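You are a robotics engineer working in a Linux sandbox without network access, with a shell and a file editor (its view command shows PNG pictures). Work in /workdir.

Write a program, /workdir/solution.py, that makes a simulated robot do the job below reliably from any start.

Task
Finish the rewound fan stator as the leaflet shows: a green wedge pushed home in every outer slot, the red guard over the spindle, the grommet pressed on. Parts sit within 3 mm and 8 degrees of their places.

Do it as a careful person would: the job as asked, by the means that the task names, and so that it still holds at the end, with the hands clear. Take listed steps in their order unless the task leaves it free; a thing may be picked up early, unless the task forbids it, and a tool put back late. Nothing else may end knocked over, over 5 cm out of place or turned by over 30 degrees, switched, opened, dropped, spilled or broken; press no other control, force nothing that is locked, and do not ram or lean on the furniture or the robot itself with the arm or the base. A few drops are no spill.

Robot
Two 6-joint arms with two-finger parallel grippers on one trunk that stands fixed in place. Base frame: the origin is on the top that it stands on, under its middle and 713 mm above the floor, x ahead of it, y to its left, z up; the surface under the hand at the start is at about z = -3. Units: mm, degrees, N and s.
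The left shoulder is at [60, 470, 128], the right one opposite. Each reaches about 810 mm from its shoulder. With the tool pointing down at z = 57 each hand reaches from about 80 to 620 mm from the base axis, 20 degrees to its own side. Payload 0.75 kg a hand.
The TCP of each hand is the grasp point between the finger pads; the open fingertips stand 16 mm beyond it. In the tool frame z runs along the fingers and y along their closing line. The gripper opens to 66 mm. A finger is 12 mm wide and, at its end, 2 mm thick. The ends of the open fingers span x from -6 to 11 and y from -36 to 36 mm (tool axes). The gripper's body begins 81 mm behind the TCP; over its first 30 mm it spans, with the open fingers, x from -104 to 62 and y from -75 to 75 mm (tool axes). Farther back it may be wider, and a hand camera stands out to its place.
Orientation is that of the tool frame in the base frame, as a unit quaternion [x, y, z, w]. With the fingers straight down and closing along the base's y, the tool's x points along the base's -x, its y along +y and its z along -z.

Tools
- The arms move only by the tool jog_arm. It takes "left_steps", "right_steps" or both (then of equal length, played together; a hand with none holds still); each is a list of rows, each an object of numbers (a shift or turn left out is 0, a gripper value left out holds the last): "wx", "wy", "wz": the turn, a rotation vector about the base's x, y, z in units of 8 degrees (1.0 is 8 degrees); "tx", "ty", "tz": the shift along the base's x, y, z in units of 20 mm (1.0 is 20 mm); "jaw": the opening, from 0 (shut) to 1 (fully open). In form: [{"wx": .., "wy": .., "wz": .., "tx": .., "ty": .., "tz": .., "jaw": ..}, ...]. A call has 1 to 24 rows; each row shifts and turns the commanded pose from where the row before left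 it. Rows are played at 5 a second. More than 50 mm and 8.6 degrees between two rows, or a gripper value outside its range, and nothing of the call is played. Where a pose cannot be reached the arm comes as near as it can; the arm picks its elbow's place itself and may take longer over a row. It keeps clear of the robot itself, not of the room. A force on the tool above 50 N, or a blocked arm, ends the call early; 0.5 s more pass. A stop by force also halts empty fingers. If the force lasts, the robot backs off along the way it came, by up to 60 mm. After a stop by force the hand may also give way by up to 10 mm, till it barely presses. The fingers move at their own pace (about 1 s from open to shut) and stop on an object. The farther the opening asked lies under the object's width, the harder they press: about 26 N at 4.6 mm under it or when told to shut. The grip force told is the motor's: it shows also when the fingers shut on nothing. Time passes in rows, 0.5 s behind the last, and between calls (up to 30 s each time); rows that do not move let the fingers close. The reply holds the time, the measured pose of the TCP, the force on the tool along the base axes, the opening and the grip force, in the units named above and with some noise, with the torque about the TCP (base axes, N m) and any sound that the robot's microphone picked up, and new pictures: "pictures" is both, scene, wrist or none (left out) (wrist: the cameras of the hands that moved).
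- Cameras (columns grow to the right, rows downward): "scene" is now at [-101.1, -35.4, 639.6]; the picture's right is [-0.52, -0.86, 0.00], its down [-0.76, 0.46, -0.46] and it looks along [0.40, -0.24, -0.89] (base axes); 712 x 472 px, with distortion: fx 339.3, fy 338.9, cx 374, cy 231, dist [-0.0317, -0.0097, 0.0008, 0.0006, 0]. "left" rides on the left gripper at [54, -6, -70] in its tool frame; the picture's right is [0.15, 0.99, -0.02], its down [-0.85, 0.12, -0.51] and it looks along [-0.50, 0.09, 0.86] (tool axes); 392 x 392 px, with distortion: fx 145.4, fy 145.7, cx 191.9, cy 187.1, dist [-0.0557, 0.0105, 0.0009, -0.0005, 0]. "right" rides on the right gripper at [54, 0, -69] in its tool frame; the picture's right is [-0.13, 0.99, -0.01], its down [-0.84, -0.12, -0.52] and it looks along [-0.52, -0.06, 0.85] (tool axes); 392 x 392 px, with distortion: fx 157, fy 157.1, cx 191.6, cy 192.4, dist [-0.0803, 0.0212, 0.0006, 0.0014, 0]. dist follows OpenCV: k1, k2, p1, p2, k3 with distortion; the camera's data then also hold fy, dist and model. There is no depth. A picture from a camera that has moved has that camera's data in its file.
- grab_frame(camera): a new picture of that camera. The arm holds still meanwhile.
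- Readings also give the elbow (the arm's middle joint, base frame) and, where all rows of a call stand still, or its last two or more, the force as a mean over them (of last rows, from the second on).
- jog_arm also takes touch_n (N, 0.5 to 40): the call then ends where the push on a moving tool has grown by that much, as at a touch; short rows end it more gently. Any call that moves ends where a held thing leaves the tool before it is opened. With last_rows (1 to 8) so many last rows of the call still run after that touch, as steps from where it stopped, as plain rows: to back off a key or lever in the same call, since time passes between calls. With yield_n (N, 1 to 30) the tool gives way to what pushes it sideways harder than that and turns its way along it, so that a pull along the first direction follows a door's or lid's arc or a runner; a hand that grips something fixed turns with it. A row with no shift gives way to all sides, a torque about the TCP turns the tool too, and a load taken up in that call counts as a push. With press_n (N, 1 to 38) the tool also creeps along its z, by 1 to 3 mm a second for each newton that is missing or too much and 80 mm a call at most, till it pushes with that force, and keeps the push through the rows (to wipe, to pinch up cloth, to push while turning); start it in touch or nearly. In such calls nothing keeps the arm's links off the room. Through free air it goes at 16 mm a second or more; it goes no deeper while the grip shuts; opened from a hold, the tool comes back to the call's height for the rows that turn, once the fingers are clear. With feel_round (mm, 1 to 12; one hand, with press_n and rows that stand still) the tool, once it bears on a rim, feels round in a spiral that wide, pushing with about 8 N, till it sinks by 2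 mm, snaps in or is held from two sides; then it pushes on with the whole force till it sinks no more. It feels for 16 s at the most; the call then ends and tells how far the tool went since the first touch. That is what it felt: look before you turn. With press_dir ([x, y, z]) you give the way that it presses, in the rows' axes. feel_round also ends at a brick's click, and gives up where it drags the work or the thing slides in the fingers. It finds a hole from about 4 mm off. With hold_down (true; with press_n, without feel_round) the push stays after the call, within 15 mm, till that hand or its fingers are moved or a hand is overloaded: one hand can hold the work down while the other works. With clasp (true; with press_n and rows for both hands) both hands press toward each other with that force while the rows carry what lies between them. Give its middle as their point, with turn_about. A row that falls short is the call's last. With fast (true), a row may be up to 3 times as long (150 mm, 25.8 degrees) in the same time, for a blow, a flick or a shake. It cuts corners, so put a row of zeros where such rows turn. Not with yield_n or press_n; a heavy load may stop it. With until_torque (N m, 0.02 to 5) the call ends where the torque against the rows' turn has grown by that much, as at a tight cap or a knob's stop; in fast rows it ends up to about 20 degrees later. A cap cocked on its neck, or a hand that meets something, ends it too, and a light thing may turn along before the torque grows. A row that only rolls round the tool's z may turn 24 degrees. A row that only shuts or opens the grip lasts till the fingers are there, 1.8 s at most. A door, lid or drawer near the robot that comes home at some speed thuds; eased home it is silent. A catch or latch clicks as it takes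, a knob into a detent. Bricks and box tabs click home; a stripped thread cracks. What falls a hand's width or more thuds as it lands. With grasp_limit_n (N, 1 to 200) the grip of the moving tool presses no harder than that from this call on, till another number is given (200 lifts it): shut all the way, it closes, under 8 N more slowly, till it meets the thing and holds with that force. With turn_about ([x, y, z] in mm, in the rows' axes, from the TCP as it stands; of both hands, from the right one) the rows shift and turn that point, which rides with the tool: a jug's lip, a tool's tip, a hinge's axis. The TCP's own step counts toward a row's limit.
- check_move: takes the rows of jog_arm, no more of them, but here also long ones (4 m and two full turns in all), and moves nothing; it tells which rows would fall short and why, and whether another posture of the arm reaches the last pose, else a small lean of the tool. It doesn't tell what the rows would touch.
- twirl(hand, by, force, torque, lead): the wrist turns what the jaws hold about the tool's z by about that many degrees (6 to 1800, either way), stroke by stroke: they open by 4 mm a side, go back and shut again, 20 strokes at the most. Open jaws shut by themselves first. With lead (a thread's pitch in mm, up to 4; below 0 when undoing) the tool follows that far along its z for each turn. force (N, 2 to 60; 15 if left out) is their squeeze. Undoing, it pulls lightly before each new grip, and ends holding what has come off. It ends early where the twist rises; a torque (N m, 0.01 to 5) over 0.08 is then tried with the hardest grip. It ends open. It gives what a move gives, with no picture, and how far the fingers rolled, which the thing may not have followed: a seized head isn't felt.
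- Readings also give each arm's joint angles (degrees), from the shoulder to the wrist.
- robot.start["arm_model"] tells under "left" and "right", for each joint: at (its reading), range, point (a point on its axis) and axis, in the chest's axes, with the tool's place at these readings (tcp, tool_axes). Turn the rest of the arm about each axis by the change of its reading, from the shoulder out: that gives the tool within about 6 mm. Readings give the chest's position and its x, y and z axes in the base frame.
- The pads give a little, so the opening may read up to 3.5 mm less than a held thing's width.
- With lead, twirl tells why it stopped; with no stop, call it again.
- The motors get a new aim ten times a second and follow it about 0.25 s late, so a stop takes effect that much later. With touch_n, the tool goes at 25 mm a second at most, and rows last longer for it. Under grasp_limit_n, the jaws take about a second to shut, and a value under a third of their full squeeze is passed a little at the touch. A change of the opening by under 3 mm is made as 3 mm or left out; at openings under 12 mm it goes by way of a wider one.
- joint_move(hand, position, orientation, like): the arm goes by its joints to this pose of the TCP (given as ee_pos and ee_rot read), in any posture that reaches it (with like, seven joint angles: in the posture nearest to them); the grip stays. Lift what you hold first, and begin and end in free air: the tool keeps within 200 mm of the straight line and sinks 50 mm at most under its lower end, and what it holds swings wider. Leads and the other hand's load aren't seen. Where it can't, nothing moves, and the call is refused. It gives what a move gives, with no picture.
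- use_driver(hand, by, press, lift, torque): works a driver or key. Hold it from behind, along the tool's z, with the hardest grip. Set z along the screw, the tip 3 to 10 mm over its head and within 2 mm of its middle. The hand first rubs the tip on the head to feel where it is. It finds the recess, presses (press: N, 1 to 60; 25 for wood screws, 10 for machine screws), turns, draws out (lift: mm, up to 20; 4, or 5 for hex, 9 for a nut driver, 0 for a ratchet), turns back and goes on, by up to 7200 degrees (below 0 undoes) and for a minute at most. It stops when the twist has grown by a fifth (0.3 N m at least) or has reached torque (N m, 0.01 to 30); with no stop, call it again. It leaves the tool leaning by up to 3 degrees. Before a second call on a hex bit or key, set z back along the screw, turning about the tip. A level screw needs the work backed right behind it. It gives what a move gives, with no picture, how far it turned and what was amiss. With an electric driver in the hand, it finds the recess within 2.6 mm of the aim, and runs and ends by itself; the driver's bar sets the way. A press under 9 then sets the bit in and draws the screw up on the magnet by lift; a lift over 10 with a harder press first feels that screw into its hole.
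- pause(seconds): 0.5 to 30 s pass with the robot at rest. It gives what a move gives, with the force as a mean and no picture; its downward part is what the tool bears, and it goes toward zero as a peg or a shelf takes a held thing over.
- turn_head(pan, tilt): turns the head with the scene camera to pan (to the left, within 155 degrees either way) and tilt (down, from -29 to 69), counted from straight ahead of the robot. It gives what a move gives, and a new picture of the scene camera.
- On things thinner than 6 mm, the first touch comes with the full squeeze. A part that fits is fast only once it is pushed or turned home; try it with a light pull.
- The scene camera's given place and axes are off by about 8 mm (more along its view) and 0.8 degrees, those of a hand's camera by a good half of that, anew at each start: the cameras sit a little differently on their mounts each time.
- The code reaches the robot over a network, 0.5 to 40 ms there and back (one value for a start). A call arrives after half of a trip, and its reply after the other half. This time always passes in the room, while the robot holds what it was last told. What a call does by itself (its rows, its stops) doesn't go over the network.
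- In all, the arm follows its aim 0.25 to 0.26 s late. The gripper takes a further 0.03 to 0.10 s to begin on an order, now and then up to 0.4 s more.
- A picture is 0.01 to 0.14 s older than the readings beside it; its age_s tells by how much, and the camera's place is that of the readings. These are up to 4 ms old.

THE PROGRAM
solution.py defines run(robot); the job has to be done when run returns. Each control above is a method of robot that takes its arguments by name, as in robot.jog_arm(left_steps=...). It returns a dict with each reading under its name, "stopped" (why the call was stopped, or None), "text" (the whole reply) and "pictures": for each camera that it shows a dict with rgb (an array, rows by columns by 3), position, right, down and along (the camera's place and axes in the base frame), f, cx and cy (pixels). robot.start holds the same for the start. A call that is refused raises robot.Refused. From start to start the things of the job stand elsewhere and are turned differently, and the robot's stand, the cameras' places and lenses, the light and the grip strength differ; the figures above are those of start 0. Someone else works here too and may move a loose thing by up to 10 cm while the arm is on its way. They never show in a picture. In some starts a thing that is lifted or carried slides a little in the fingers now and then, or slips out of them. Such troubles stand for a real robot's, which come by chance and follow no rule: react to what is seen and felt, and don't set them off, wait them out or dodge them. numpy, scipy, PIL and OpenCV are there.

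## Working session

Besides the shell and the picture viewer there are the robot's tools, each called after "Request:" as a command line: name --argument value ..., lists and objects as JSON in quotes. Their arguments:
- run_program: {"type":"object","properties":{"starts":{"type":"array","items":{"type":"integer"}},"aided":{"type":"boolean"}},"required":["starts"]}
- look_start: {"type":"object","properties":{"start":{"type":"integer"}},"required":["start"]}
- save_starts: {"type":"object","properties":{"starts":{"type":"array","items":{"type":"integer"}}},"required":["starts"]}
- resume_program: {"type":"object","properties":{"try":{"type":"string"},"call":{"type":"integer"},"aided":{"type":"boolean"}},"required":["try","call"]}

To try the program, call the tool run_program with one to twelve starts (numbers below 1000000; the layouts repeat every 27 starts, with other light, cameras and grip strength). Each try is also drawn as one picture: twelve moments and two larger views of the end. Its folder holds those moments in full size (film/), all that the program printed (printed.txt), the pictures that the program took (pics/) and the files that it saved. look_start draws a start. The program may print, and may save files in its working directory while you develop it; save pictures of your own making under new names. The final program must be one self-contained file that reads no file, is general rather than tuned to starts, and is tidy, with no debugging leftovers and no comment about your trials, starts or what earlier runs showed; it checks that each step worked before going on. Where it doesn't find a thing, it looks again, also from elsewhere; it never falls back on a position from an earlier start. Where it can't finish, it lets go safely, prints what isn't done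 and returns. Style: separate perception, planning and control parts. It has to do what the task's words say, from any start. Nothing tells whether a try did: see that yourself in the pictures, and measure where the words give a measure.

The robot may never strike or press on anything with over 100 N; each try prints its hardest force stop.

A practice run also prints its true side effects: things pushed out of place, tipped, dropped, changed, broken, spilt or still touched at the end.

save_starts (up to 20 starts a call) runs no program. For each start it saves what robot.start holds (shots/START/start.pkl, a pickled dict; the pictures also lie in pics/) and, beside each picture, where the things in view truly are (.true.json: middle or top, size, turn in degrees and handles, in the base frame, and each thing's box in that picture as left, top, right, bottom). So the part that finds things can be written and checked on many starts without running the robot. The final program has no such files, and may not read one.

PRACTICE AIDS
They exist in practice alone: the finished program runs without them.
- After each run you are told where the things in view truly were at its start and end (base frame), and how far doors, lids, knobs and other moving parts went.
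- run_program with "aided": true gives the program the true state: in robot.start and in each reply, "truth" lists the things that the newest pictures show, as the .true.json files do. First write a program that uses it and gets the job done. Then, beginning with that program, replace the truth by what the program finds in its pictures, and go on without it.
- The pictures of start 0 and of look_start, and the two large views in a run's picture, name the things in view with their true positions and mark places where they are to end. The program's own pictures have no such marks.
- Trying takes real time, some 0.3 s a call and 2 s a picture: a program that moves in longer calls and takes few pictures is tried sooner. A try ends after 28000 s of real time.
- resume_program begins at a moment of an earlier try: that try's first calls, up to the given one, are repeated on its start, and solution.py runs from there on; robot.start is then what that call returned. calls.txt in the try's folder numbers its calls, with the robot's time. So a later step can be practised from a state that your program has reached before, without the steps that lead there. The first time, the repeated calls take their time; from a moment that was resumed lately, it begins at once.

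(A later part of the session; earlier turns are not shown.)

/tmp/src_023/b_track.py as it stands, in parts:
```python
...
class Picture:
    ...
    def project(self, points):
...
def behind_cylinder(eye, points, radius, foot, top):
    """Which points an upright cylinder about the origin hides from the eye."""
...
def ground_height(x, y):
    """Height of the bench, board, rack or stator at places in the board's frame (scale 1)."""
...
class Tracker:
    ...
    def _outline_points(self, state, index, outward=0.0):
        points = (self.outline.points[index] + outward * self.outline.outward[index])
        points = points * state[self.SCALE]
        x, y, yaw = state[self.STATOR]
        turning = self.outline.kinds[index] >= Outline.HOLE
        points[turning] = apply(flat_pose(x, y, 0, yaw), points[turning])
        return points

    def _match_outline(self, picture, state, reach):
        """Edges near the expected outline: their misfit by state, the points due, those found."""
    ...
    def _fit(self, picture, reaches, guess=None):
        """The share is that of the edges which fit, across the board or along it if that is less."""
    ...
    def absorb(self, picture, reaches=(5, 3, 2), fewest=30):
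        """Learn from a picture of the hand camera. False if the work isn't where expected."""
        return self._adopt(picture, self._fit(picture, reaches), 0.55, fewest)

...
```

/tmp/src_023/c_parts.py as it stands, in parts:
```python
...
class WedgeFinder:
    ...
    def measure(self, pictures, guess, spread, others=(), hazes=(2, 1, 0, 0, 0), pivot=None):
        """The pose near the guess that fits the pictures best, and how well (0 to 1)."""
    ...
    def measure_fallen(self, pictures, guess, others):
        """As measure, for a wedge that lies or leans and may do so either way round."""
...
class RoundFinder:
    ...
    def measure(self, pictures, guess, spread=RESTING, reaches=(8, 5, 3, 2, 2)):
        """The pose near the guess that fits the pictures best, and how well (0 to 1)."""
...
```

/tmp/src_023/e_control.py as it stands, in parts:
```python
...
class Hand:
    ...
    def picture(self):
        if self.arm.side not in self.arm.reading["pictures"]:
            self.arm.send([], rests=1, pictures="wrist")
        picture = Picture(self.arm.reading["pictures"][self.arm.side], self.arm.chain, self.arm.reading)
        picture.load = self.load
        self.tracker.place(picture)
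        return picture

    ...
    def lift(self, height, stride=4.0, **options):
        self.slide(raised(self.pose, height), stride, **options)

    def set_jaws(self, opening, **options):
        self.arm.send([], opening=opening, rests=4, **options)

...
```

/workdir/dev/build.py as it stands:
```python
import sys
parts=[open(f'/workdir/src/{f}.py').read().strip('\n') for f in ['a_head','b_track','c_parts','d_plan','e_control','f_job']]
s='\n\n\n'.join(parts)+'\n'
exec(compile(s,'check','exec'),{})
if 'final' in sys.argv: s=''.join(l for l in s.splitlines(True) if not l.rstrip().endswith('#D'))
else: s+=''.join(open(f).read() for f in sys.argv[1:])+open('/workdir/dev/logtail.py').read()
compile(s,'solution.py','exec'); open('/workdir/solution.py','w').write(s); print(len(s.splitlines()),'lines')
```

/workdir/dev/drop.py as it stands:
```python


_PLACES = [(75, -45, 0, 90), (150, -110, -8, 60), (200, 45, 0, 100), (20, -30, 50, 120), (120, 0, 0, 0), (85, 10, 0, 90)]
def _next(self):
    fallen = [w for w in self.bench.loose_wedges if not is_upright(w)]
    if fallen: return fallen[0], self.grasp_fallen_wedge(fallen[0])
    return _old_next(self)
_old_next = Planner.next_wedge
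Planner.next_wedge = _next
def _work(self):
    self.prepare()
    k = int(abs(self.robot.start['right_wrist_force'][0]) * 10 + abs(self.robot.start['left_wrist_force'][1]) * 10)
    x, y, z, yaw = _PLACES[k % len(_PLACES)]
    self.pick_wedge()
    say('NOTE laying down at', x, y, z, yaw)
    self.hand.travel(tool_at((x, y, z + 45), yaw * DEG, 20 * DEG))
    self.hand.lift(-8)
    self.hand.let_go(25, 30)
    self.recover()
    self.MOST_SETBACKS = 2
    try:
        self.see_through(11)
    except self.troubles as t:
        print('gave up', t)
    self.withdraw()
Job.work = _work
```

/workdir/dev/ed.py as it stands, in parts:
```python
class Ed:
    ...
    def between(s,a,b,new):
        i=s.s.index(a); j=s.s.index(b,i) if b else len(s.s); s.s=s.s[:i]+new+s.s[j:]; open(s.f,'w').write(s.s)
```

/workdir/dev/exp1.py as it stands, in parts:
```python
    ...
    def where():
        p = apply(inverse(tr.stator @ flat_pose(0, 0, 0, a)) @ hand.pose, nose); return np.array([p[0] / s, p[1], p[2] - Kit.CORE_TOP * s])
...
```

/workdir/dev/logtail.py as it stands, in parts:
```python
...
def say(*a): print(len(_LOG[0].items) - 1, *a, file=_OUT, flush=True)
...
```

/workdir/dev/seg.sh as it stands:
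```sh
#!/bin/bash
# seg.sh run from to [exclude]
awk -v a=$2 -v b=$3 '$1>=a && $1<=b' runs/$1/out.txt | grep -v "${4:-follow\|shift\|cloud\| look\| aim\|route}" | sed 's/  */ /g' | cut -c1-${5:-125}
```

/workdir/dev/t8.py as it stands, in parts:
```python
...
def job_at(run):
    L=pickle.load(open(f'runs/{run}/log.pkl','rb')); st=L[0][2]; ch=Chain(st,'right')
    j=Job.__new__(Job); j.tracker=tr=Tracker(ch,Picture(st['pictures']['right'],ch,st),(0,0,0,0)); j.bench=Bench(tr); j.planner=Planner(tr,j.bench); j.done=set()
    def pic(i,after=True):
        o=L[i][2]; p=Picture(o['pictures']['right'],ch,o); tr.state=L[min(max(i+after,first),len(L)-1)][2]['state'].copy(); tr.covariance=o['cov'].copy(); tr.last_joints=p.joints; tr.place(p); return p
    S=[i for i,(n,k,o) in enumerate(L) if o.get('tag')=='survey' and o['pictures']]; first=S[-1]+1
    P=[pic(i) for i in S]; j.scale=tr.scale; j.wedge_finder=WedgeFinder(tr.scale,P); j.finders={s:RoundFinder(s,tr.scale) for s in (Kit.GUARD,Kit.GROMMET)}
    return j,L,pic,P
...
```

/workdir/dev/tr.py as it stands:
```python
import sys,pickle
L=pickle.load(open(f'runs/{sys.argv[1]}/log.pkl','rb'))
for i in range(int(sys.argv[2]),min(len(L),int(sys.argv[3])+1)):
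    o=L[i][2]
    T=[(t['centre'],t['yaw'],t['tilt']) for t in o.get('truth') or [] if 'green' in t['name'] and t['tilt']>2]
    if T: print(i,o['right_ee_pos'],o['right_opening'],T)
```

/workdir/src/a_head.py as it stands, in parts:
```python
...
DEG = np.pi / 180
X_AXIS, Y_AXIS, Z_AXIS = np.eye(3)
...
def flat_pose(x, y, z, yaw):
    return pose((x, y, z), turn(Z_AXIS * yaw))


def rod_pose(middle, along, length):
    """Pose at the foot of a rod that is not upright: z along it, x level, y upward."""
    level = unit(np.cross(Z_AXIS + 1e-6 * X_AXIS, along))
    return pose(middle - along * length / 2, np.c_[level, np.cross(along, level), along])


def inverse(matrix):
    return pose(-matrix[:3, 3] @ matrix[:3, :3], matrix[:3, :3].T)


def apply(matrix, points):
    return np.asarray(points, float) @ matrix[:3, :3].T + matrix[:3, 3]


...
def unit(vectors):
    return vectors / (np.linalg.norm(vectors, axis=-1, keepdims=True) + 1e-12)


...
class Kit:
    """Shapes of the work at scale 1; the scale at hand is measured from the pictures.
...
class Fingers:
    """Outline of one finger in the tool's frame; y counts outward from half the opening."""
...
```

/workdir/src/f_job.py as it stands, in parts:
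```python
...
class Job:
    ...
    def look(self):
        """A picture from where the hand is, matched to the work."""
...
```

Request:
run_program --starts '[0,1,2,3]' --aided true

```text
start 0: the program ran to its end; ended at 456 s after 130 calls; force stops 0; side effects: none; picture: runs/024_start0/film.png
truly, at the start (base frame, mm): red guard disc middle [307.0, 82.0, 14.0], turned -140.0 degrees; black rubber grommet middle [335.0, -384.0, 13.0], turned -68.0 degrees; green slot wedge middle [254.0, -68.0, 23.0], turned -82.0 degrees; green slot wedge middle [250.0, -35.0, 23.0], turned 96.0 degrees; green slot wedge middle [245.0, -1.0, 23.0], turned 98.0 degrees; green slot wedge middle [297.0, -63.0, 23.0], turned -82.0 degrees; green slot wedge middle [292.0, -29.0, 23.0], turned 96.0 degrees; green slot wedge middle [293.0, 22.0, 23.0], turned 96.0 degrees; rewound fan stator middle [290.0, -169.0, 61.0], turned -82.0 degrees; stator leaflet middle [491.0, -137.0, 125.0], turned -82.0 degrees; wedging board middle [290.0, -169.0, 17.0], turned -82.0 degrees
truly, at the end (base frame, mm): red guard disc middle [307.0, 82.0, 14.0], turned -140.0 degrees; black rubber grommet middle [335.0, -384.0, 13.0], turned -68.0 degrees; green slot wedge middle [255.0, -68.0, 23.0], turned -82.0 degrees; green slot wedge middle [250.0, -34.0, 23.0], turned 96.0 degrees; green slot wedge middle [245.0, -1.0, 23.0], turned 98.0 degrees; green slot wedge middle [297.0, -62.0, 23.0], turned -82.0 degrees; green slot wedge middle [292.0, -29.0, 23.0], turned 97.0 degrees; green slot wedge middle [294.0, 22.0, 23.0], turned 96.0 degrees; green slot wedge middle [268.0, -285.0, 23.0], turned 88.0 degrees; green slot wedge middle [270.0, -307.0,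 23.0], turned 120.0 degrees; green slot wedge middle [274.0, -334.0, 23.0], turned 111.0 degrees; green slot wedge middle [301.0, -268.0, 23.0], turned -62.0 degrees; green slot wedge middle [311.0, -342.0, 7.0], turned -87.0 degrees; green slot wedge middle [308.0, -306.0, 9.0], turned -171.0 degrees; rewound fan stator middle [290.0, -169.0, 61.0], turned -82.0 degrees; wedging board middle [290.0, -169.0, 17.0], turned -82.0 degrees
truly, parts that move: red side cutters handle turns from 0 (shut) to 38 (open) degrees: -0 at the start, -0 to -0 on the way, -0 at the end
Setback: the fingers didn't close on the wedge. Looking again.
Setback: the fingers didn't close on the wedge. Looking again.
gave up the fingers didn't close on the wedge

start 1: the program ran to its end; ended at 524 s after 109 calls; force stops 0; side effects: none; picture: runs/024_start1/film.png
truly, at the start (base frame, mm): red guard disc middle [152.0, 83.0, 11.0], turned 162.0 degrees; black rubber grommet middle [229.0, -363.0, 10.0], turned 61.0 degrees; green slot wedge middle [194.0, -227.0, 19.0], turned -130.0 degrees; green slot wedge middle [182.0, -262.0, 19.0], turned -85.0 degrees; green slot wedge middle [185.0, -294.0, 19.0], turned 95.0 degrees; green slot wedge middle [234.0, -222.0, 19.0], turned 111.0 degrees; green slot wedge middle [203.0, -265.0, 19.0], turned 89.0 degrees; green slot wedge middle [248.0, -279.0, 19.0], turned 85.0 degrees; stator leaflet middle [395.0, -106.0, 126.0], turned -85.0 degrees; rewound fan stator middle [192.0, -128.0, 56.0], turned -85.0 degrees; wedging board middle [192.0, -128.0, 14.0], turned -85.0 degrees; ball bearing middle [646.0, 208.0, 59.0], turned -85.0 degrees; part wound stator middle [646.0, 206.0, 54.0], turned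 -85.0 degrees
truly, at the end (base frame, mm): red guard disc middle [152.0, 83.0, 11.0], turned 162.0 degrees; black rubber grommet middle [229.0, -363.0, 10.0], turned 61.0 degrees; green slot wedge middle [161.0, -57.0, 19.0], turned 93.0 degrees; green slot wedge middle [160.0, 2.0, 19.0], turned -85.0 degrees; green slot wedge middle [158.0, 35.0, 19.0], turned -79.0 degrees; green slot wedge middle [220.0, -5.0, 19.0], turned 78.0 degrees; green slot wedge middle [201.0, 6.0, 19.0], turned 95.0 degrees; green slot wedge middle [200.0, 52.0, 19.0], turned -97.0 degrees; green slot wedge middle [194.0, -227.0, 19.0], turned -130.0 degrees; green slot wedge middle [182.0, -262.0, 19.0], turned -85.0 degrees; green slot wedge middle [185.0, -294.0, 19.0], turned 95.0 degrees; green slot wedge middle [234.0, -222.0, 19.0], turned 111.0 degrees; green slot wedge middle [203.0, -265.0, 19.0], turned 89.0 degrees; green slot wedge middle [112.0, -294.0, -2.0], turned 69.0 degrees; rewound fan stator middle [192.0, -128.0, 56.0], turned -85.0 degrees; wedging board middle [192.0, -128.0, 14.0], turned -85.0 degrees
Setback: the work is not where it was. Looking again.
Setback: the work is not where it was. Looking again.
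gave up the work is not where it was

start 2: the program ran to its end; ended at 450 s after 161 calls; force stops 0; side effects: none; picture: runs/024_start2/film.png
truly, at the start (base frame, mm): red guard disc middle [291.0, 150.0, 12.0], turned -152.0 degrees; black rubber grommet middle [332.0, -332.0, 11.0], turned -81.0 degrees; green slot wedge middle [265.0, -15.0, 20.0], turned 99.0 degrees; green slot wedge middle [260.0, 18.0, 20.0], turned 105.0 degrees; green slot wedge middle [249.0, 67.0, 20.0], turned -56.0 degrees; green slot wedge middle [307.0, -24.0, 20.0], turned -116.0 degrees; green slot wedge middle [301.0, 25.0, 20.0], turned 99.0 degrees; green slot wedge middle [299.0, 76.0, 20.0], turned 96.0 degrees; green slot wedge middle [286.0, -235.0, 20.0], turned 116.0 degrees; green slot wedge middle [324.0, -243.0, 20.0], turned -89.0 degrees; green slot wedge middle [322.0, -274.0, 20.0], turned -48.0 degrees; green slot wedge middle [339.0, -211.0, 20.0], turned 99.0 degrees; green slot wedge middle [344.0, -244.0, 20.0], turned -73.0 degrees; rewound fan stator middle [302.0, -113.0, 58.0], turned -81.0 degrees; wedging board middle [302.0, -113.0, 15.0], turned -81.0 degrees; stator leaflet middle [503.0, -76.0, 128.0], turned -81.0 degrees
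truly, at the end (base frame, mm): red guard disc middle [292.0, 151.0, 12.0], turned -152.0 degrees; black rubber grommet middle [333.0, -331.0, 11.0], turned -80.0 degrees; green slot wedge middle [265.0, -14.0, 20.0], turned 99.0 degrees; green slot wedge middle [260.0, 19.0, 20.0], turned 105.0 degrees; green slot wedge middle [250.0, 67.0, 20.0], turned -56.0 degrees; green slot wedge middle [307.0, -24.0, 20.0], turned -116.0 degrees; green slot wedge middle [302.0, 25.0, 20.0], turned 99.0 degrees; green slot wedge middle [299.0, 77.0, 20.0], turned 96.0 degrees; green slot wedge middle [286.0, -234.0, 20.0], turned 116.0 degrees; green slot wedge middle [325.0, -243.0, 20.0], turned -89.0 degrees; green slot wedge middle [323.0, -274.0, 20.0], turned -48.0 degrees; green slot wedge middle [339.0, -211.0, 20.0], turned 99.0 degrees; green slot wedge middle [344.0, -244.0, 20.0], turned -73.0 degrees; green slot wedge middle [296.0, -170.0, 48.0], turned 84.0 degrees; rewound fan stator middle [302.0, -112.0, 58.0], turned -80.0 degrees; wedging board middle [302.0, -112.0, 15.0], turned -81.0 degrees
Setback: the work is not where it was. Looking again.

start 3: the program ran to its end; ended at 452 s after 133 calls; force stops 0; side effects: none; picture: runs/024_start3/film.png
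truly, at the start (base frame, mm): red guard disc middle [294.0, 17.0, 12.0], turned 68.0 degrees; black rubber grommet middle [284.0, -436.0, 11.0], turned 80.0 degrees; green slot wedge middle [269.0, -114.0, 20.0], turned 93.0 degrees; green slot wedge middle [249.0, -90.0, 20.0], turned -96.0 degrees; green slot wedge middle [249.0, -31.0, 20.0], turned 122.0 degrees; green slot wedge middle [291.0, -123.0, 20.0], turned 98.0 degrees; green slot wedge middle [291.0, -90.0, 20.0], turned 84.0 degrees; green slot wedge middle [298.0, -35.0, 20.0], turned -84.0 degrees; green slot wedge middle [242.0, -310.0, 20.0], turned 108.0 degrees; green slot wedge middle [230.0, -360.0, 20.0], turned 106.0 degrees; green slot wedge middle [273.0, -324.0, 20.0], turned -65.0 degrees; green slot wedge middle [279.0, -357.0, 20.0], turned 103.0 degrees; stator leaflet middle [474.0, -221.0, 121.0], turned -90.0 degrees; rewound fan stator middle [271.0, -227.0, 58.0], turned -90.0 degrees; wedging board middle [271.0, -227.0, 15.0], turned -90.0 degrees
truly, at the end (base frame, mm): red guard disc middle [294.0, 17.0, 12.0], turned 68.0 degrees; black rubber grommet middle [285.0, -436.0, 11.0], turned 80.0 degrees; green slot wedge middle [269.0, -114.0, 20.0], turned 93.0 degrees; green slot wedge middle [249.0, -90.0, 20.0], turned -96.0 degrees; green slot wedge middle [249.0, -30.0, 20.0], turned 122.0 degrees; green slot wedge middle [291.0, -123.0, 20.0], turned 98.0 degrees; green slot wedge middle [291.0, -90.0, 20.0], turned 84.0 degrees; green slot wedge middle [298.0, -35.0, 20.0], turned -84.0 degrees; green slot wedge middle [242.0, -309.0, 20.0], turned 108.0 degrees; green slot wedge middle [230.0, -359.0, 20.0], turned 106.0 degrees; green slot wedge middle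 [247.0, -243.0, 55.0], turned 114.0 degrees; green slot wedge middle [273.0, -324.0, 20.0], turned -65.0 degrees; green slot wedge middle [279.0, -357.0, 20.0], turned 103.0 degrees; green slot wedge middle [314.0, -395.0, 20.0], turned 74.0 degrees; rewound fan stator middle [271.0, -227.0, 58.0], turned -90.0 degrees; wedging board middle [271.0, -227.0, 15.0], turned -90.0 degrees
Setback: stopped in row 3 (right hand): the held thing left the tool; the commanded pose is now the measured one. Looking again.
Setback: stopped in row 3 (right hand): the held thing left the tool; the commanded pose is now the measured one. Looking again.
gave up stopped in row 3 (right hand): the held thing left the tool; the commanded pose is now the measured one
```

```bash
cd /workdir && X='follow\|shift\|cloud\| aim\|route\|catch\|seated\|guard\|grommet'; dev/seg.sh 024_start0 44 60 "$X" 150; echo; dev/seg.sh 024_start1 42 70 "$X" 150; echo;  dev/seg.sh 024_start2 43 170 "$X\| push " 180; echo; dev/seg.sh 024_start3 43 78 "$X" 190; python dev/tr.py 024_start3 40 70 | awk '!s[$6 $7 $8 $9 $10]++'
```

```text
45 look (1.0, 100) [ 290.24 -169.74 7.06] [0.01 0. ] [-82.43 -0.04]
46 look (0.99, 97) [ 290.36 -169.71 7.09] [0.02 0. ] [-82.39 -0.15]
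47 look (0.92, 90) [ 290.39 -169.79 7.09] [0.03 0.01] [-82.38 -0.27]
47 fallen [(array([156.98, -1.25, 0.99]), array([ 1. , -0.06, 0. ]), 0.996), (array([190.48, -3.33, 1.02]), array([-1. , 0.06, -0.01]), 0.9913)]
47 best 44.0 -0.8 [ 31.87 5.17 126.03 -5.71 56.63 119.68] 11 [ 0.13 -0.09 -0.99]
53 reached [ 0.14 -0.49 -0.73]
54 push 0.5 [-0.22 -0.21 -6.77] [-0.62, 0.72, 8.72] 10.6
55 push 0.5 [-0.38 -0.25 -6.65] [-2.01, -0.08, 10.36] 10.4
56 push 1.6 [-0.38 -0.34 -6.65] [-2.16, 0.23, 10.48] 10.4
57 push 2.8 [-0.52 -0.35 -6.46] [0.91, 1.39, 15.32] 10.1
59 shut 0.0 18.0

42 NOTE wide views
46 NOTE no view (-40, -80, 140, 110, 0)
51 STEP 11 207.6
51 best 0.3 7.9 [ 76.38 -16.01 151.37 -1.08 43.51 -83.86] 16 [ 0. 0. -1.]
53 LOST (0.5, 26)
53 TROUBLE the work is not where it was
69 NOTE wide views

43 STEP 11 154.6
43 best 7.4 3.6 [ 46.91 8.98 120.32 8.18 46.18 119.91] 39.43468497629854 [-0.14 -0. -0.99]
45 look (0.97, 103) [ 297.41 -109.12 4.36] [-0.03 -0.02] [-80.34 -0.1 ]
46 look (0.97, 101) [ 297.4 -109.09 4.41] [-0.04 -0.02] [-80.32 -0.2 ]
47 look (0.93, 88) [ 297.48 -109.03 4.4 ] [-0.04 -0.02] [-80.31 -0.01]
47 fallen [(array([ 75.4 , -44.04, 4.84]), array([-0.03, 1. , 0.07]), 0.9826), (array([ 74.59, -11.22, 6.63]), array([ 0.04, -0.99, -0.11]), 0.9814)]
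47 best 8.9 2.6 [ 47.06 9.02 119.97 8.01 46.57 119.02] 39.43865585895155 [-0.14 -0. -0.99]
50 reached [-0.56 -0.14 -0.13]
57 shut 31.3 22.1
64 reached [-1.25 0.17 -0.59]
74 LOST (0.39, 86)
74 TROUBLE the work is not where it was
90 STEP 11 294.3
90 best 0.1 5.1 [ 43.47 0.59 131.82 -0.77 47.59 29.9 ] 16 [ 0. 0. -1.]
91 look (1.0, 25) [ 297.59 -108.96 4.46] [-0.03 0. ] [-80.32 0.08]
92 look (0.91, 22) [ 297.6 -108.97 4.47] [-0.03 0. ] [-80.32 0.08]
93 look (0.67, 17) [ 297.64 -108.92 4.44] [-0.03 0. ] [-80.33 0.07]
93 fallen [(array([156.85, -79.91, 1.26]), array([-0.06, 1. , -0.01]), 0.9909), (array([154.92, -47.03, 1.25]), array([ 0.06, -1. , 0.01]), 0.994)]
93 best 0.1 3.9 [ 43.51 0.8 131.83 -0.8 47.24 29.88] 16 [ 0. 0. -1.]
96 reached [0.01 0.25 0.37]
103 shut 5.0 22.0
108 reached [ 0.5 -0.22 0.91]
117 look (1.0, 13) [ 297.63 -108.86 4.46] [-0.03 0.01] [-80.32 0.07]
118 look (1.0, 13) [ 297.64 -108.77 4.44] [-0.03 0.01] [-80.33 0.07]
119 look (0.85, 11) [ 297.67 -108.78 4.47] [-0.03 0.01] [-80.31 0.07]
119 fallen [(array([188.84, -50.11, 1.31]), array([ 0. , -1. , 0.01]), 0.994), (array([188.86, -83.01, 1.38]), array([-0. , 1. , -0.01]), 0.991)]
123 reached [ 1.04 0.12 -0.56]
124 shut 4.6 22.1
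126 look (0.58, 70) [ 297.72 -108.64 4.33] [-0. 0.] [-80.32 0.13]
126 held 0.94 [-18.09 0. 33.63] [-0.73 -0.65 0.25 0.65 5.66 0.76] 4.6
126 best 0.3 4.4 [ 60.78 37.02 70.05 -17.77 113.5 -26.23] 7 [ 0.67 -0.19 -0.72]
130 look (0.86, 115) [ 297.69 -108.52 4.28] [-0.03 -0. ] [-80.33 0.13]
130 held 0.93 [-18.82 -0.65 33.88] [ 1.11 0.47 -0.43 -0.84 -5.05 -0.94] 4.6
131 lowered [0.28 0.14 2.53]
139 pushed 6.4 False
142 look (0.81, 129) [ 297.67 -108.5 4.29] [-0.03 -0.05] [-80.31 0.09]
142 STEP 11 412.9
142 best 0.1 9.1 [ 52.49 9.6 102.93 -0.93 67.48 -32.91] 0 [ 0. 0. -1.]
143 look (0.96, 119) [ 297.75 -108.69 4.25] [-0.14 -0.02] [-80.3 0.04]
145 reached [0.88 0.88 0.07]
157 pressed 0.6 True
159 look (0.89, 158) [ 297.68 -108.69 4.25] [-0.24 -0.06] [-80.27 0.26]

43 look (0.98, 124) [ 268.29 -226.8 5.13] [ 0.04 -0.02] [-89.56 -0.04]
44 look (0.98, 118) [ 268.26 -226.77 5.07] [ 0.04 -0.01] [-89.56 -0.02]
45 look (0.97, 111) [ 268.27 -226.83 5.03] [ 0.04 -0.01] [-89.56 0.06]
45 fallen [(array([ 9.62, -7.95, 51.76]), array([ 0.39, -0.92, -0.05]), 0.8693), (array([ 19.9 , -33.29, 39.21]), array([-0.33, 0.93, 0.15]), 0.0)]
45 best 34.4 -0.6 [ 50.82 -4.77 126.73 0.2 57.27 -149.77] 16 [ 0. 0. -1.]
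49 reached [0.07 0.35 0.4 ]
50 push 0.5 [ 0.17 -0.03 -6.39] [-0.47, 0.22, 7.93] 16.2
51 push 1.6 [ 0.28 -0.16 -6.28] [1.53, 0.49, 13.99] 16.3
52 push 2.8 [ 0.18 -0.14 -6.19] [2.3, 2.34, 21.32] 16.3
54 shut 1.5 32.0
55 STOPPED stopped in row 3 (right hand): the held thing left the tool; the commanded pose is now the measured one
55 TROUBLE stopped in row 3 (right hand): the held thing left the tool; the commanded pose is now the measured one
71 STEP 11 262.6
71 best 3.7 2.4 [ 51.22 -5.38 126.75 0.17 58.03 32.81] 16 [ 0. 0. -1.]
72 look (0.96, 124) [ 268.31 -226.76 5.01] [-0.01 -0.01] [-89.57 -0.2 ]
73 look (0.97, 120) [ 268.41 -226.7 5.01] [-0.02 0.02] [-89.57 -0.2 ]
74 look (0.97, 113) [ 268.38 -226.73 5.01] [-0.02 0.02] [-89.57 -0.12]
74 fallen [(array([10.22, -7.69, 53.79]), array([ 0.39, -0.92, 0.01]), 0.9395), (array([ 19.62, -35.05, 43.58]), array([-0.33, 0.94, 0.06]), 0.0)]
74 best 3.1 2.4 [ 50.7 -5.12 126.43 0.2 57.93 -149.55] 16 [ 0. 0. -1.]
41 [303.8, -78.5, 118.0] 65.6 [([247.0, -244.0, 55.0], 113.0, 90)]
55 [243.1, -244.2, 78.5] 0.0 [([247.0, -243.0, 55.0], 113.0, 90)]
```

```bash
cd /workdir && cat > dev/lost.py <<'E'
import sys
__name__='x'; exec(open('dev/t8.py').read()); say=lambda *a:0
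ims=[]
for a in sys.argv[1:]:
    run,i=a.split(':'); j,L,pic,P=job_at(run); p=pic(int(i),False); tr=j.tracker
    im=cv2.resize(p.rgb[...,::-1].astype(np.uint8),None,fx=1.6,fy=1.6,interpolation=cv2.INTER_CUBIC)
    f=tr._fit(p,(5,3,2)); m,due,found=tr._match_outline(p,f.state,2); ok=found[np.abs(m(f.state))<0.7]
    for k,q in zip(due,p.project(tr._outline_points(f.state,due))): cv2.circle(im,tuple(((q+.5)*1.6-.5).round().astype(int)),1,(0,255,0) if k in ok else (0,0,255),-1)
    print(a,f.share,f.edges,len(due)); ims.append(im)
while len(ims)%2: ims.append(ims[0]*0)
cv2.imwrite('dev/m.png',np.vstack([np.hstack(ims[i:i+2]) for i in range(0,len(ims),2)]))
E
python dev/lost.py 024_start1:53 024_start2:74 024_start2:126 024_start3:45
```

```text
024_start1:53 0.5 21 31
024_start2:74 0.3875364409511088 88 156
024_start2:126 0.575891506577241 70 119
024_start3:45 0.9880122293399187 113 114
```

View /workdir/dev/m.png

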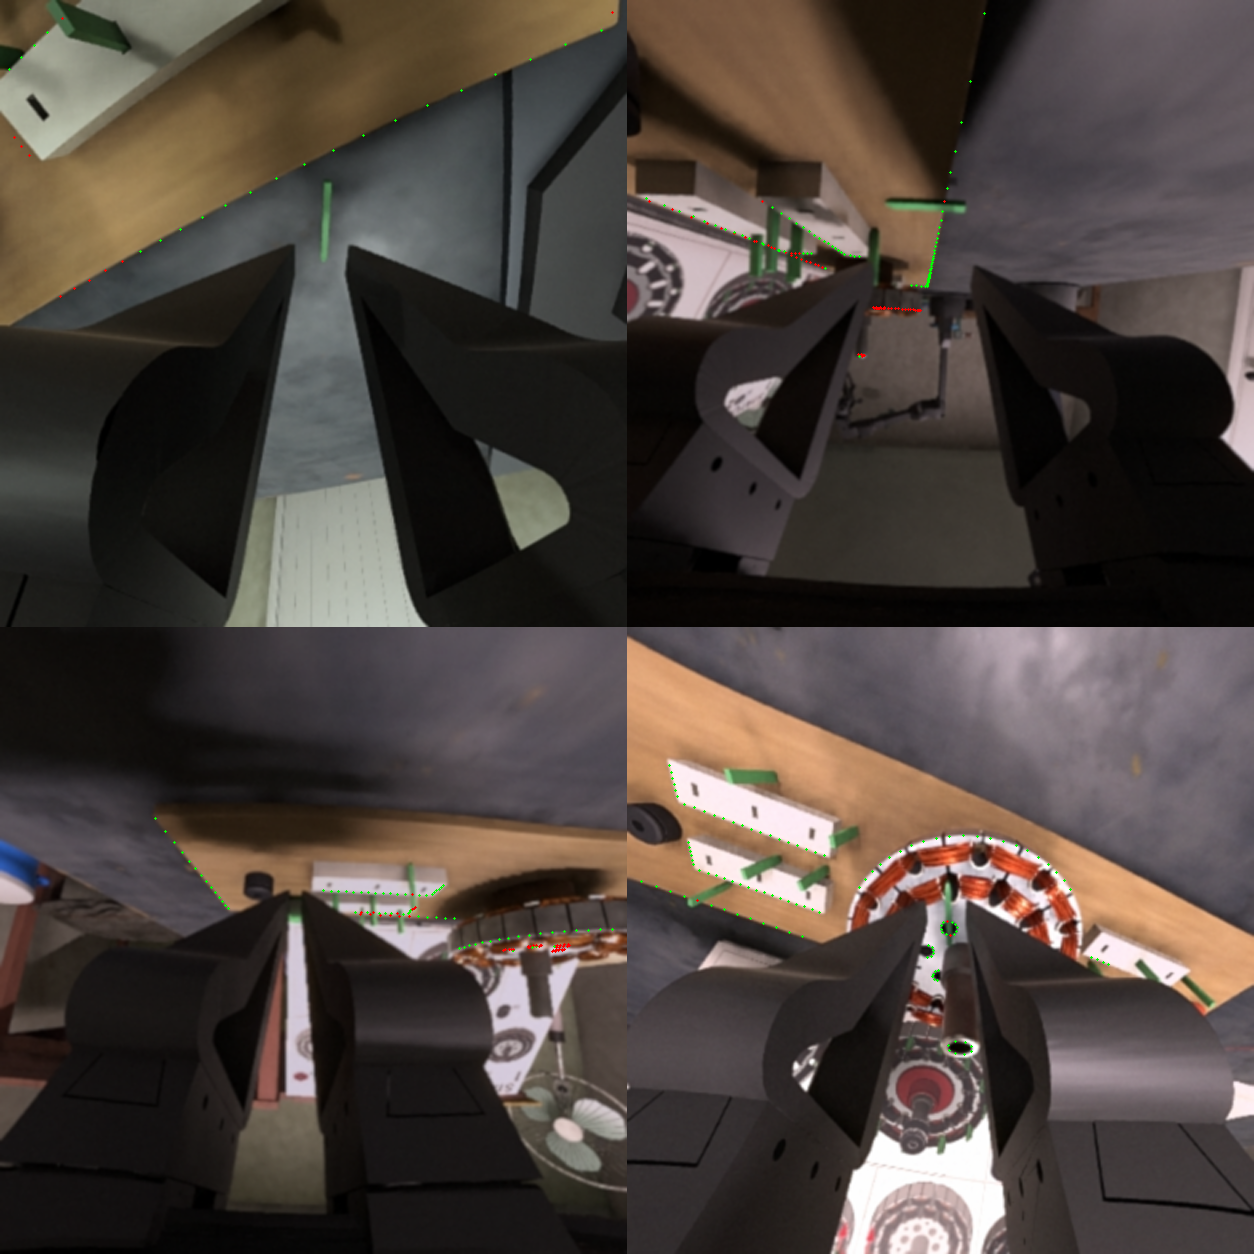

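```bash
cd /workdir && python - <<'E'
exec(open('dev/ed.py').read())
e=Ed('b_track.py')
e('''        spoilt |= low & behind_cylinder(eye''','''        spoilt |= unit(sight)[:, 2] < np.where(low, 0.2, 0.35)
        spoilt |= low & behind_cylinder(eye''')
e=Ed('c_parts.py')
e('''        return max(results, key=lambda result: result[1])

    def _green_space''','''        wedge, likeness = max(results, key=lambda result: result[1])
        return rod_pose(apply(wedge, Z_AXIS * self.skin.length / 2), wedge[:3, 2], self.skin.length), likeness

    def _green_space''')
e('''        if middle[2] < resting + 3:
            middle[2], along, spread = resting, unit(along * (1, 1, 0)), self.LYING
        results = [self.measure(pictures, rod_pose(middle, way * along, self.skin.length), spread, others) for way in (1, -1)]
''','''        lies = [(middle[2], 0)]
        if middle[2] < resting + 4.5:
            along, spread = unit(along * (1, 1, 0)), self.LYING
            lies = [(resting, 0), (resting + (Kit.WEDGE_WIDTH - Kit.WEDGE_THICK) / 2, np.pi / 2)]
        guesses = [rod_pose(np.r_[middle[:2], height], way * along, self.skin.length) @ flat_pose(0, 0, 0, spin)
                   for height, spin in lies for way in (1, -1)]
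        results = [self.measure(pictures, each, spread, others) for each in guesses]
''')
e("LYING = np.array([3, 0.2, 4, 0.3 * DEG, 15 * DEG, 1 * DEG])","LYING = np.array([1.5, 1.5, 4, 4 * DEG, 4 * DEG, 1 * DEG])")
e=Ed('f_job.py')
e('''        pictures = [self.look()]
        for _ in range(2):
            self.hand.lift(-7, pictures="wrist")
            pictures.append(self.look())
''','''        pictures = [self.hand.picture()]
        self.tracker.absorb(pictures[0], fewest=0)
        for _ in range(2):
            self.hand.lift(-7, pictures="wrist")
            pictures.append(self.hand.picture())
''')
e('''        if self.hand.held is not None and self.arm.opening < Fingers.EMPTY:
            self.hand.held = None
        self.hand.lift(25)
''','''        self.hand.lift(25)
        if self.hand.held is not None:
            self.hand.set_jaws(0)
            if self.arm.opening < Fingers.EMPTY:
                self.hand.held = None
''')
E
sed -n '/def measure_fallen/,/def _green_space/p' src/c_parts.py
```

```text
    def measure_fallen(self, pictures, guess, others):
        """As measure, for a wedge that lies or leans and may do so either way round."""
        middle, along, spread = apply(guess, Z_AXIS * self.skin.length / 2), guess[:3, 2], self.FALLEN
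        resting = (ground_height(*middle[:2] / self.scale) + Kit.WEDGE_THICK / 2) * self.scale
        lies = [(middle[2], 0)]
        if middle[2] < resting + 4.5:
            along, spread = unit(along * (1, 1, 0)), self.LYING
            lies = [(resting, 0), (resting + (Kit.WEDGE_WIDTH - Kit.WEDGE_THICK) / 2, np.pi / 2)]
        guesses = [rod_pose(np.r_[middle[:2], height], way * along, self.skin.length) @ flat_pose(0, 0, 0, spin)
                   for height, spin in lies for way in (1, -1)]
        results = [self.measure(pictures, each, spread, others) for each in guesses]
        say(' fallen', [(r[0][:3, 3], r[0][:3, 2], round(r[1], 4)) for r in results])  #D
        wedge, likeness = max(results, key=lambda result: result[1])
        return rod_pose(apply(wedge, Z_AXIS * self.skin.length / 2), wedge[:3, 2], self.skin.length), likeness

    def _green_space(self, pictures):
```

```bash
cd /workdir && python - <<'E'
exec(open('dev/ed.py').read())
e=Ed('c_parts.py')
e.between('    def measure_fallen','    def _green_space','''    def measure_fallen(self, pictures, guess, others):
        """As measure, for a wedge that lies or leans and may do so either way round."""
        middle, along = apply(guess, Z_AXIS * self.skin.length / 2), guess[:3, 2]
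        ground = ground_height(*middle[:2] / self.scale) * self.scale
        lies = [(middle[2], 0, self.FALLEN)]
        if middle[2] < ground + Kit.WEDGE_WIDTH:
            along = unit(along * (1, 1, 0))
            lies = [(ground + Kit.WEDGE_THICK / 2, 0, self.ON_FACE),
                    (ground + Kit.WEDGE_WIDTH / 2, np.pi / 2, self.ON_EDGE)]
        results = []
        for (height, spin, spread), way in itertools.product(lies, (along, -along)):
            lying = rod_pose(np.r_[middle[:2], height], way, self.skin.length) @ flat_pose(0, 0, 0, spin)
            results.append(self.measure(pictures, lying, spread, others))
        say(' fallen', [(r[0][:3, 3].round(), round(r[1], 4)) for r in results])  #D
        return max(results, key=lambda result: result[1])

''')
e("    LYING = np.array([1.5, 1.5, 4, 4 * DEG, 4 * DEG, 1 * DEG])\n","""    ON_FACE = np.array([3, 0.2, 4, 0.3 * DEG, 15 * DEG, 1 * DEG])
    ON_EDGE = np.array([0.2, 3, 4, 15 * DEG, 0.3 * DEG, 1 * DEG])
""")
e=Ed('f_job.py')
e('''        ledge = self.planner.ledge(''','''        lifted = hand.pose @ hand.held
        hand.held = inverse(hand.pose) @ rod_pose(lifted[:3, 3], lifted[:3, 2], 0)
        ledge = self.planner.ledge(''')
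E
python dev/build.py dev/drop.py
```

```text
1956 lines
```

Request:
run_program --starts '[1,2,4,5,6,7]' --aided true

```text
start 1: the program ran to its end; ended at 749 s after 296 calls; force stops 0; side effects: none; picture: runs/025_start1/film.png
truly, at the start (base frame, mm): red guard disc middle [152.0, 83.0, 11.0], turned 162.0 degrees; black rubber grommet middle [229.0, -363.0, 10.0], turned 61.0 degrees; green slot wedge middle [194.0, -227.0, 19.0], turned -130.0 degrees; green slot wedge middle [182.0, -262.0, 19.0], turned -85.0 degrees; green slot wedge middle [185.0, -294.0, 19.0], turned 95.0 degrees; green slot wedge middle [234.0, -222.0, 19.0], turned 111.0 degrees; green slot wedge middle [203.0, -265.0, 19.0], turned 89.0 degrees; green slot wedge middle [248.0, -279.0, 19.0], turned 85.0 degrees; stator leaflet middle [395.0, -106.0, 126.0], turned -85.0 degrees; rewound fan stator middle [192.0, -128.0, 56.0], turned -85.0 degrees; wedging board middle [192.0, -128.0, 14.0], turned -85.0 degrees; ball bearing middle [646.0, 208.0, 59.0], turned -85.0 degrees; part wound stator middle [646.0, 206.0, 54.0], turned -85.0 degrees
truly, at the end (base frame, mm): red guard disc middle [152.0, 85.0, 11.0], turned 162.0 degrees; black rubber grommet middle [229.0, -361.0, 10.0], turned 61.0 degrees; green slot wedge middle [141.0, -313.0, 5.0], turned 4.0 degrees; green slot wedge middle [161.0, 5.0, 19.0], turned -85.0 degrees; green slot wedge middle [158.0, 37.0, 19.0], turned -83.0 degrees; green slot wedge middle [221.0, -20.0, 5.0], turned 89.0 degrees; green slot wedge middle [201.0, 8.0, 19.0], turned 95.0 degrees; green slot wedge middle [200.0, 73.0, 5.0], turned -85.0 degrees; green slot wedge middle [205.0, -235.0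, 5.0], turned -97.0 degrees; green slot wedge middle [185.0, -292.0, 19.0], turned 95.0 degrees; green slot wedge middle [240.0, -235.0, 5.0], turned 111.0 degrees; green slot wedge middle [203.0, -280.0, 5.0], turned 90.0 degrees; green slot wedge middle [135.0, -252.0, 6.0], turned 95.0 degrees; rewound fan stator middle [192.0, -126.0, 56.0], turned -85.0 degrees; wedging board middle [192.0, -126.0, 14.0], turned -85.0 degrees; stator leaflet middle [395.0, -106.0, 126.0], turned -85.0 degrees
Setback: the hand doesn't come to rest where it should. Looking again.
Setback: a wedge doesn't lie on the board's edge as it should. Looking again.
gave up stopped in row 6 (right hand): the arm was blocked (hand on something outside); the commanded pose is now the measured one

start 2: the program ran to its end; ended at 349 s after 135 calls; force stops 0; side effects: none; picture: runs/025_start2/film.png
truly, at the start (base frame, mm): red guard disc middle [291.0, 150.0, 12.0], turned -152.0 degrees; black rubber grommet middle [332.0, -332.0, 11.0], turned -81.0 degrees; green slot wedge middle [265.0, -15.0, 20.0], turned 99.0 degrees; green slot wedge middle [260.0, 18.0, 20.0], turned 105.0 degrees; green slot wedge middle [249.0, 67.0, 20.0], turned -56.0 degrees; green slot wedge middle [307.0, -24.0, 20.0], turned -116.0 degrees; green slot wedge middle [301.0, 25.0, 20.0], turned 99.0 degrees; green slot wedge middle [299.0, 76.0, 20.0], turned 96.0 degrees; green slot wedge middle [286.0, -235.0, 20.0], turned 116.0 degrees; green slot wedge middle [324.0, -243.0, 20.0], turned -89.0 degrees; green slot wedge middle [322.0, -274.0, 20.0], turned -48.0 degrees; green slot wedge middle [339.0, -211.0, 20.0], turned 99.0 degrees; green slot wedge middle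 [344.0, -244.0, 20.0], turned -73.0 degrees; rewound fan stator middle [302.0, -113.0, 58.0], turned -81.0 degrees; wedging board middle [302.0, -113.0, 15.0], turned -81.0 degrees; stator leaflet middle [503.0, -76.0, 128.0], turned -81.0 degrees
truly, at the end (base frame, mm): red guard disc middle [292.0, 151.0, 12.0], turned -152.0 degrees; black rubber grommet middle [333.0, -331.0, 11.0], turned -81.0 degrees; green slot wedge middle [265.0, -14.0, 20.0], turned 99.0 degrees; green slot wedge middle [260.0, 19.0, 20.0], turned 105.0 degrees; green slot wedge middle [250.0, 67.0, 20.0], turned -56.0 degrees; green slot wedge middle [307.0, -24.0, 20.0], turned -116.0 degrees; green slot wedge middle [302.0, 26.0, 20.0], turned 99.0 degrees; green slot wedge middle [299.0, 77.0, 20.0], turned 96.0 degrees; green slot wedge middle [286.0, -234.0, 20.0], turned 116.0 degrees; green slot wedge middle [325.0, -243.0, 20.0], turned -89.0 degrees; green slot wedge middle [323.0, -274.0, 20.0], turned -48.0 degrees; green slot wedge middle [339.0, -210.0, 20.0], turned 99.0 degrees; green slot wedge middle [344.0, -243.0, 20.0], turned -73.0 degrees; green slot wedge middle [296.0, -170.0, 48.0], turned -96.0 degrees; rewound fan stator middle [302.0, -112.0, 58.0], turned -80.0 degrees; wedging board middle [302.0, -112.0, 15.0], turned -81.0 degrees

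start 4: the program ran to its end; ended at 968 s after 395 calls; force stops 0; side effects: rewound stator is still touched; picture: runs/025_start4/film.png
truly, at the start (base frame, mm): red guard disc middle [322.0, 30.0, 10.0], turned 60.0 degrees; black rubber grommet middle [212.0, -416.0, 9.0], turned -132.0 degrees; green slot wedge middle [264.0, -85.0, 18.0], turned 78.0 degrees; green slot wedge middle [266.0, -52.0, 18.0], turned 92.0 degrees; green slot wedge middle [309.0, -55.0, 18.0], turned 86.0 degrees; green slot wedge middle [311.0, -22.0, 18.0], turned 86.0 degrees; green slot wedge middle [249.0, -293.0, 18.0], turned -103.0 degrees; green slot wedge middle [229.0, -336.0, 18.0], turned -115.0 degrees; green slot wedge middle [275.0, -294.0, 18.0], turned -125.0 degrees; rewound fan stator middle [278.0, -190.0, 56.0], turned -94.0 degrees; stator leaflet middle [481.0, -200.0, 122.0], turned -94.0 degrees; wedging board middle [278.0, -190.0, 13.0], turned -94.0 degrees
truly, at the end (base frame, mm): red guard disc middle [339.0, 34.0, 10.0], turned 62.0 degrees; black rubber grommet middle [243.0, -415.0, 9.0], turned -130.0 degrees; green slot wedge middle [286.0, -82.0, 18.0], turned 80.0 degrees; green slot wedge middle [287.0, -49.0, 18.0], turned 93.0 degrees; green slot wedge middle [289.0, -15.0, 18.0], turned 87.0 degrees; green slot wedge middle [320.0, -119.0, 3.0], turned 25.0 degrees; green slot wedge middle [330.0, -51.0, 18.0], turned 87.0 degrees; green slot wedge middle [331.0, -17.0, 18.0], turned 87.0 degrees; green slot wedge middle [277.0, -290.0, 18.0], turned -99.0 degrees; green slot wedge middle [248.0, -348.0, 5.0], turned -27.0 degrees; green slot wedge middle [299.0, -377.0, 3.0], turned 31.0 degrees;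 green slot wedge middle [303.0, -305.0, 3.0], turned 36.0 degrees; green slot wedge middle [293.0, -329.0, 12.0], turned 74.0 degrees; green slot wedge middle [228.0, -313.0, 3.0], turned -2.0 degrees; rewound fan stator middle [303.0, -187.0, 56.0], turned -92.0 degrees; wedging board middle [303.0, -187.0, 13.0], turned -93.0 degrees
Setback: the hand doesn't come to rest where it should. Looking again.
Setback: the hand doesn't come to rest where it should. Looking again.
gave up the hand doesn't come to rest where it should

start 5: the program ran to its end; ended at 696 s after 257 calls; force stops 1, the hardest at 64 N; side effects: none; picture: runs/025_start5/film.png
truly, at the start (base frame, mm): red guard disc middle [179.0, 99.0, 8.0], turned -68.0 degrees; black rubber grommet middle [257.0, -338.0, 7.0], turned -36.0 degrees; green slot wedge middle [177.0, -13.0, 16.0], turned 81.0 degrees; green slot wedge middle [157.0, 1.0, 16.0], turned 97.0 degrees; green slot wedge middle [167.0, 35.0, 16.0], turned 89.0 degrees; green slot wedge middle [200.0, 6.0, 16.0], turned 96.0 degrees; green slot wedge middle [211.0, 30.0, 16.0], turned -86.0 degrees; green slot wedge middle [173.0, -246.0, 16.0], turned 97.0 degrees; green slot wedge middle [208.0, -277.0, 16.0], turned -78.0 degrees; green slot wedge middle [216.0, -293.0, 16.0], turned 108.0 degrees; green slot wedge middle [215.0, -239.0, 16.0], turned 86.0 degrees; green slot wedge middle [234.0, -271.0, 16.0], turned -84.0 degrees; green slot wedge middle [256.0, -308.0, 16.0], turned -98.0 degrees; stator leaflet middle [397.0, -106.0, 116.0], turned -83.0 degrees; rewound fan stator middle [196.0, -135.0, 55.0], turned -83.0 degrees
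truly, at the end (base frame, mm): red guard disc middle [179.0, 100.0, 8.0], turned -69.0 degrees; black rubber grommet middle [257.0, -336.0, 7.0], turned -36.0 degrees; green slot wedge middle [180.0, 3.0, 1.0], turned 83.0 degrees; green slot wedge middle [158.0, 2.0, 16.0], turned 97.0 degrees; green slot wedge middle [168.0, 53.0, 1.0], turned 91.0 degrees; green slot wedge middle [209.0, -54.0, 1.0], turned 99.0 degrees; green slot wedge middle [200.0, 7.0, 16.0], turned 97.0 degrees; green slot wedge middle [211.0, 46.0, 1.0], turned -84.0 degrees; green slot wedge middle [171.0, -229.0, 1.0], turned 99.0 degrees; green slot wedge middle [204.0, -257.0, 1.0], turned -77.0 degrees; green slot wedge middle [215.0, -277.0, 1.0], turned 106.0 degrees; green slot wedge middle [212.0, -223.0, 1.0], turned 85.0 degrees; green slot wedge middle [234.0, -270.0, 16.0], turned -84.0 degrees; green slot wedge middle [147.0, -302.0, 1.0], turned 104.0 degrees; rewound fan stator middle [196.0, -133.0, 55.0], turned -84.0 degrees; stator leaflet middle [397.0, -106.0, 116.0], turned -83.0 degrees
Setback: the fingers didn't close on the wedge. Looking again.
Setback: stopped in row 3 (right hand): the force on the tool passed its limit at 64 N (the readings are from after the stop); the commanded pose is now the measured one. Looking again.
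gave up the hand doesn't come to rest where it should

start 6: the program ran to its end; ended at 422 s after 128 calls; force stops 0; side effects: none; picture: runs/025_start6/film.png
truly, at the start (base frame, mm): red guard disc middle [201.0, 133.0, 15.0], turned -17.0 degrees; black rubber grommet middle [215.0, -355.0, 14.0], turned -25.0 degrees; green slot wedge middle [177.0, -7.0, 24.0], turned 97.0 degrees; green slot wedge middle [191.0, 23.0, 24.0], turned 67.0 degrees; green slot wedge middle [174.0, 84.0, 24.0], turned 81.0 degrees; green slot wedge middle [236.0, -27.0, 24.0], turned 105.0 degrees; green slot wedge middle [237.0, 28.0, 24.0], turned -113.0 degrees; green slot wedge middle [159.0, -223.0, 24.0], turned 84.0 degrees; green slot wedge middle [190.0, -262.0, 24.0], turned -92.0 degrees; green slot wedge middle [163.0, -301.0, 24.0], turned 92.0 degrees; green slot wedge middle [251.0, -210.0, 24.0], turned -98.0 degrees; green slot wedge middle [234.0, -260.0, 24.0], turned 89.0 degrees; green slot wedge middle [236.0, -295.0, 24.0], turned -91.0 degrees; stator leaflet middle [408.0, -104.0, 127.0], turned -87.0 degrees; rewound fan stator middle [205.0, -116.0, 64.0], turned -87.0 degrees; wedging board middle [205.0, -116.0, 18.0], turned -87.0 degrees
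truly, at the end (base frame, mm): red guard disc middle [201.0, 133.0, 15.0], turned -17.0 degrees; black rubber grommet middle [215.0, -355.0, 14.0], turned -25.0 degrees; green slot wedge middle [177.0, -7.0, 24.0], turned 97.0 degrees; green slot wedge middle [191.0, 23.0, 24.0], turned 67.0 degrees; green slot wedge middle [174.0, 84.0, 24.0], turned 81.0 degrees; green slot wedge middle [236.0, -27.0, 24.0], turned 105.0 degrees; green slot wedge middle [237.0, 28.0, 24.0], turned -113.0 degrees; green slot wedge middle [218.0, 66.0, 24.0], turned 91.0 degrees; green slot wedge middle [159.0, -223.0, 24.0], turned 84.0 degrees; green slot wedge middle [190.0, -262.0, 24.0], turned -92.0 degrees; green slot wedge middle [234.0, -199.0, 10.0], turned 93.0 degrees; green slot wedge middle [232.0, -209.0, 10.0], turned -90.0 degrees; green slot wedge middle [234.0, -260.0, 24.0], turned 89.0 degrees; green slot wedge middle [236.0, -295.0, 24.0], turned -91.0 degrees; rewound fan stator middle [205.0, -115.0, 64.0], turned -87.0 degrees; wedging board middle [205.0, -116.0, 18.0], turned -87.0 degrees
Setback: the fingers didn't close on the wedge. Looking again.
Setback: the fingers didn't close on the wedge. Looking again.
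gave up the fingers didn't close on the wedge

start 7: the program ran to its end; ended at 527 s after 187 calls; force stops 0; side effects: none; picture: runs/025_start7/film.png
truly, at the start (base frame, mm): red guard disc middle [290.0, 93.0, 13.0], turned -77.0 degrees; black rubber grommet middle [303.0, -362.0, 12.0], turned -52.0 degrees; green slot wedge middle [325.0, 1.0, 21.0], turned -78.0 degrees; green slot wedge middle [316.0, 43.0, 21.0], turned 86.0 degrees; green slot wedge middle [268.0, -255.0, 21.0], turned 95.0 degrees; green slot wedge middle [339.0, -234.0, 21.0], turned -59.0 degrees; green slot wedge middle [317.0, -329.0, 21.0], turned 102.0 degrees; rewound fan stator middle [297.0, -140.0, 58.0], turned -87.0 degrees; wedging board middle [297.0, -140.0, 16.0], turned -87.0 degrees; stator leaflet middle [485.0, -169.0, 124.0], turned -85.0 degrees
truly, at the end (base frame, mm): red guard disc middle [290.0, 93.0, 13.0], turned -77.0 degrees; black rubber grommet middle [303.0, -362.0, 12.0], turned -52.0 degrees; green slot wedge middle [279.0, -55.0, 21.0], turned -102.0 degrees; green slot wedge middle [270.0, -6.0, 21.0], turned 93.0 degrees; green slot wedge middle [268.0, 27.0, 21.0], turned -91.0 degrees; green slot wedge middle [326.0, -28.0, 21.0], turned -89.0 degrees; green slot wedge middle [325.0, 1.0, 21.0], turned -78.0 degrees; green slot wedge middle [316.0, 43.0, 21.0], turned 86.0 degrees; green slot wedge middle [269.0, -255.0, 21.0], turned 95.0 degrees; green slot wedge middle [284.0, -277.0, 21.0], turned -84.0 degrees; green slot wedge middle [286.0, -310.0, 21.0], turned -84.0 degrees; green slot wedge middle [339.0, -234.0, 21.0], turned -59.0 degrees; green slot wedge middle [325.0, -275.0, 21.0],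 turned 94.0 degrees; green slot wedge middle [285.0, -197.0, 49.0], turned -102.0 degrees; rewound fan stator middle [298.0, -141.0, 58.0], turned -88.0 degrees; wedging board middle [298.0, -140.0, 16.0], turned -87.0 degrees
Setback: a wedge has missed its slot. Looking again.
```

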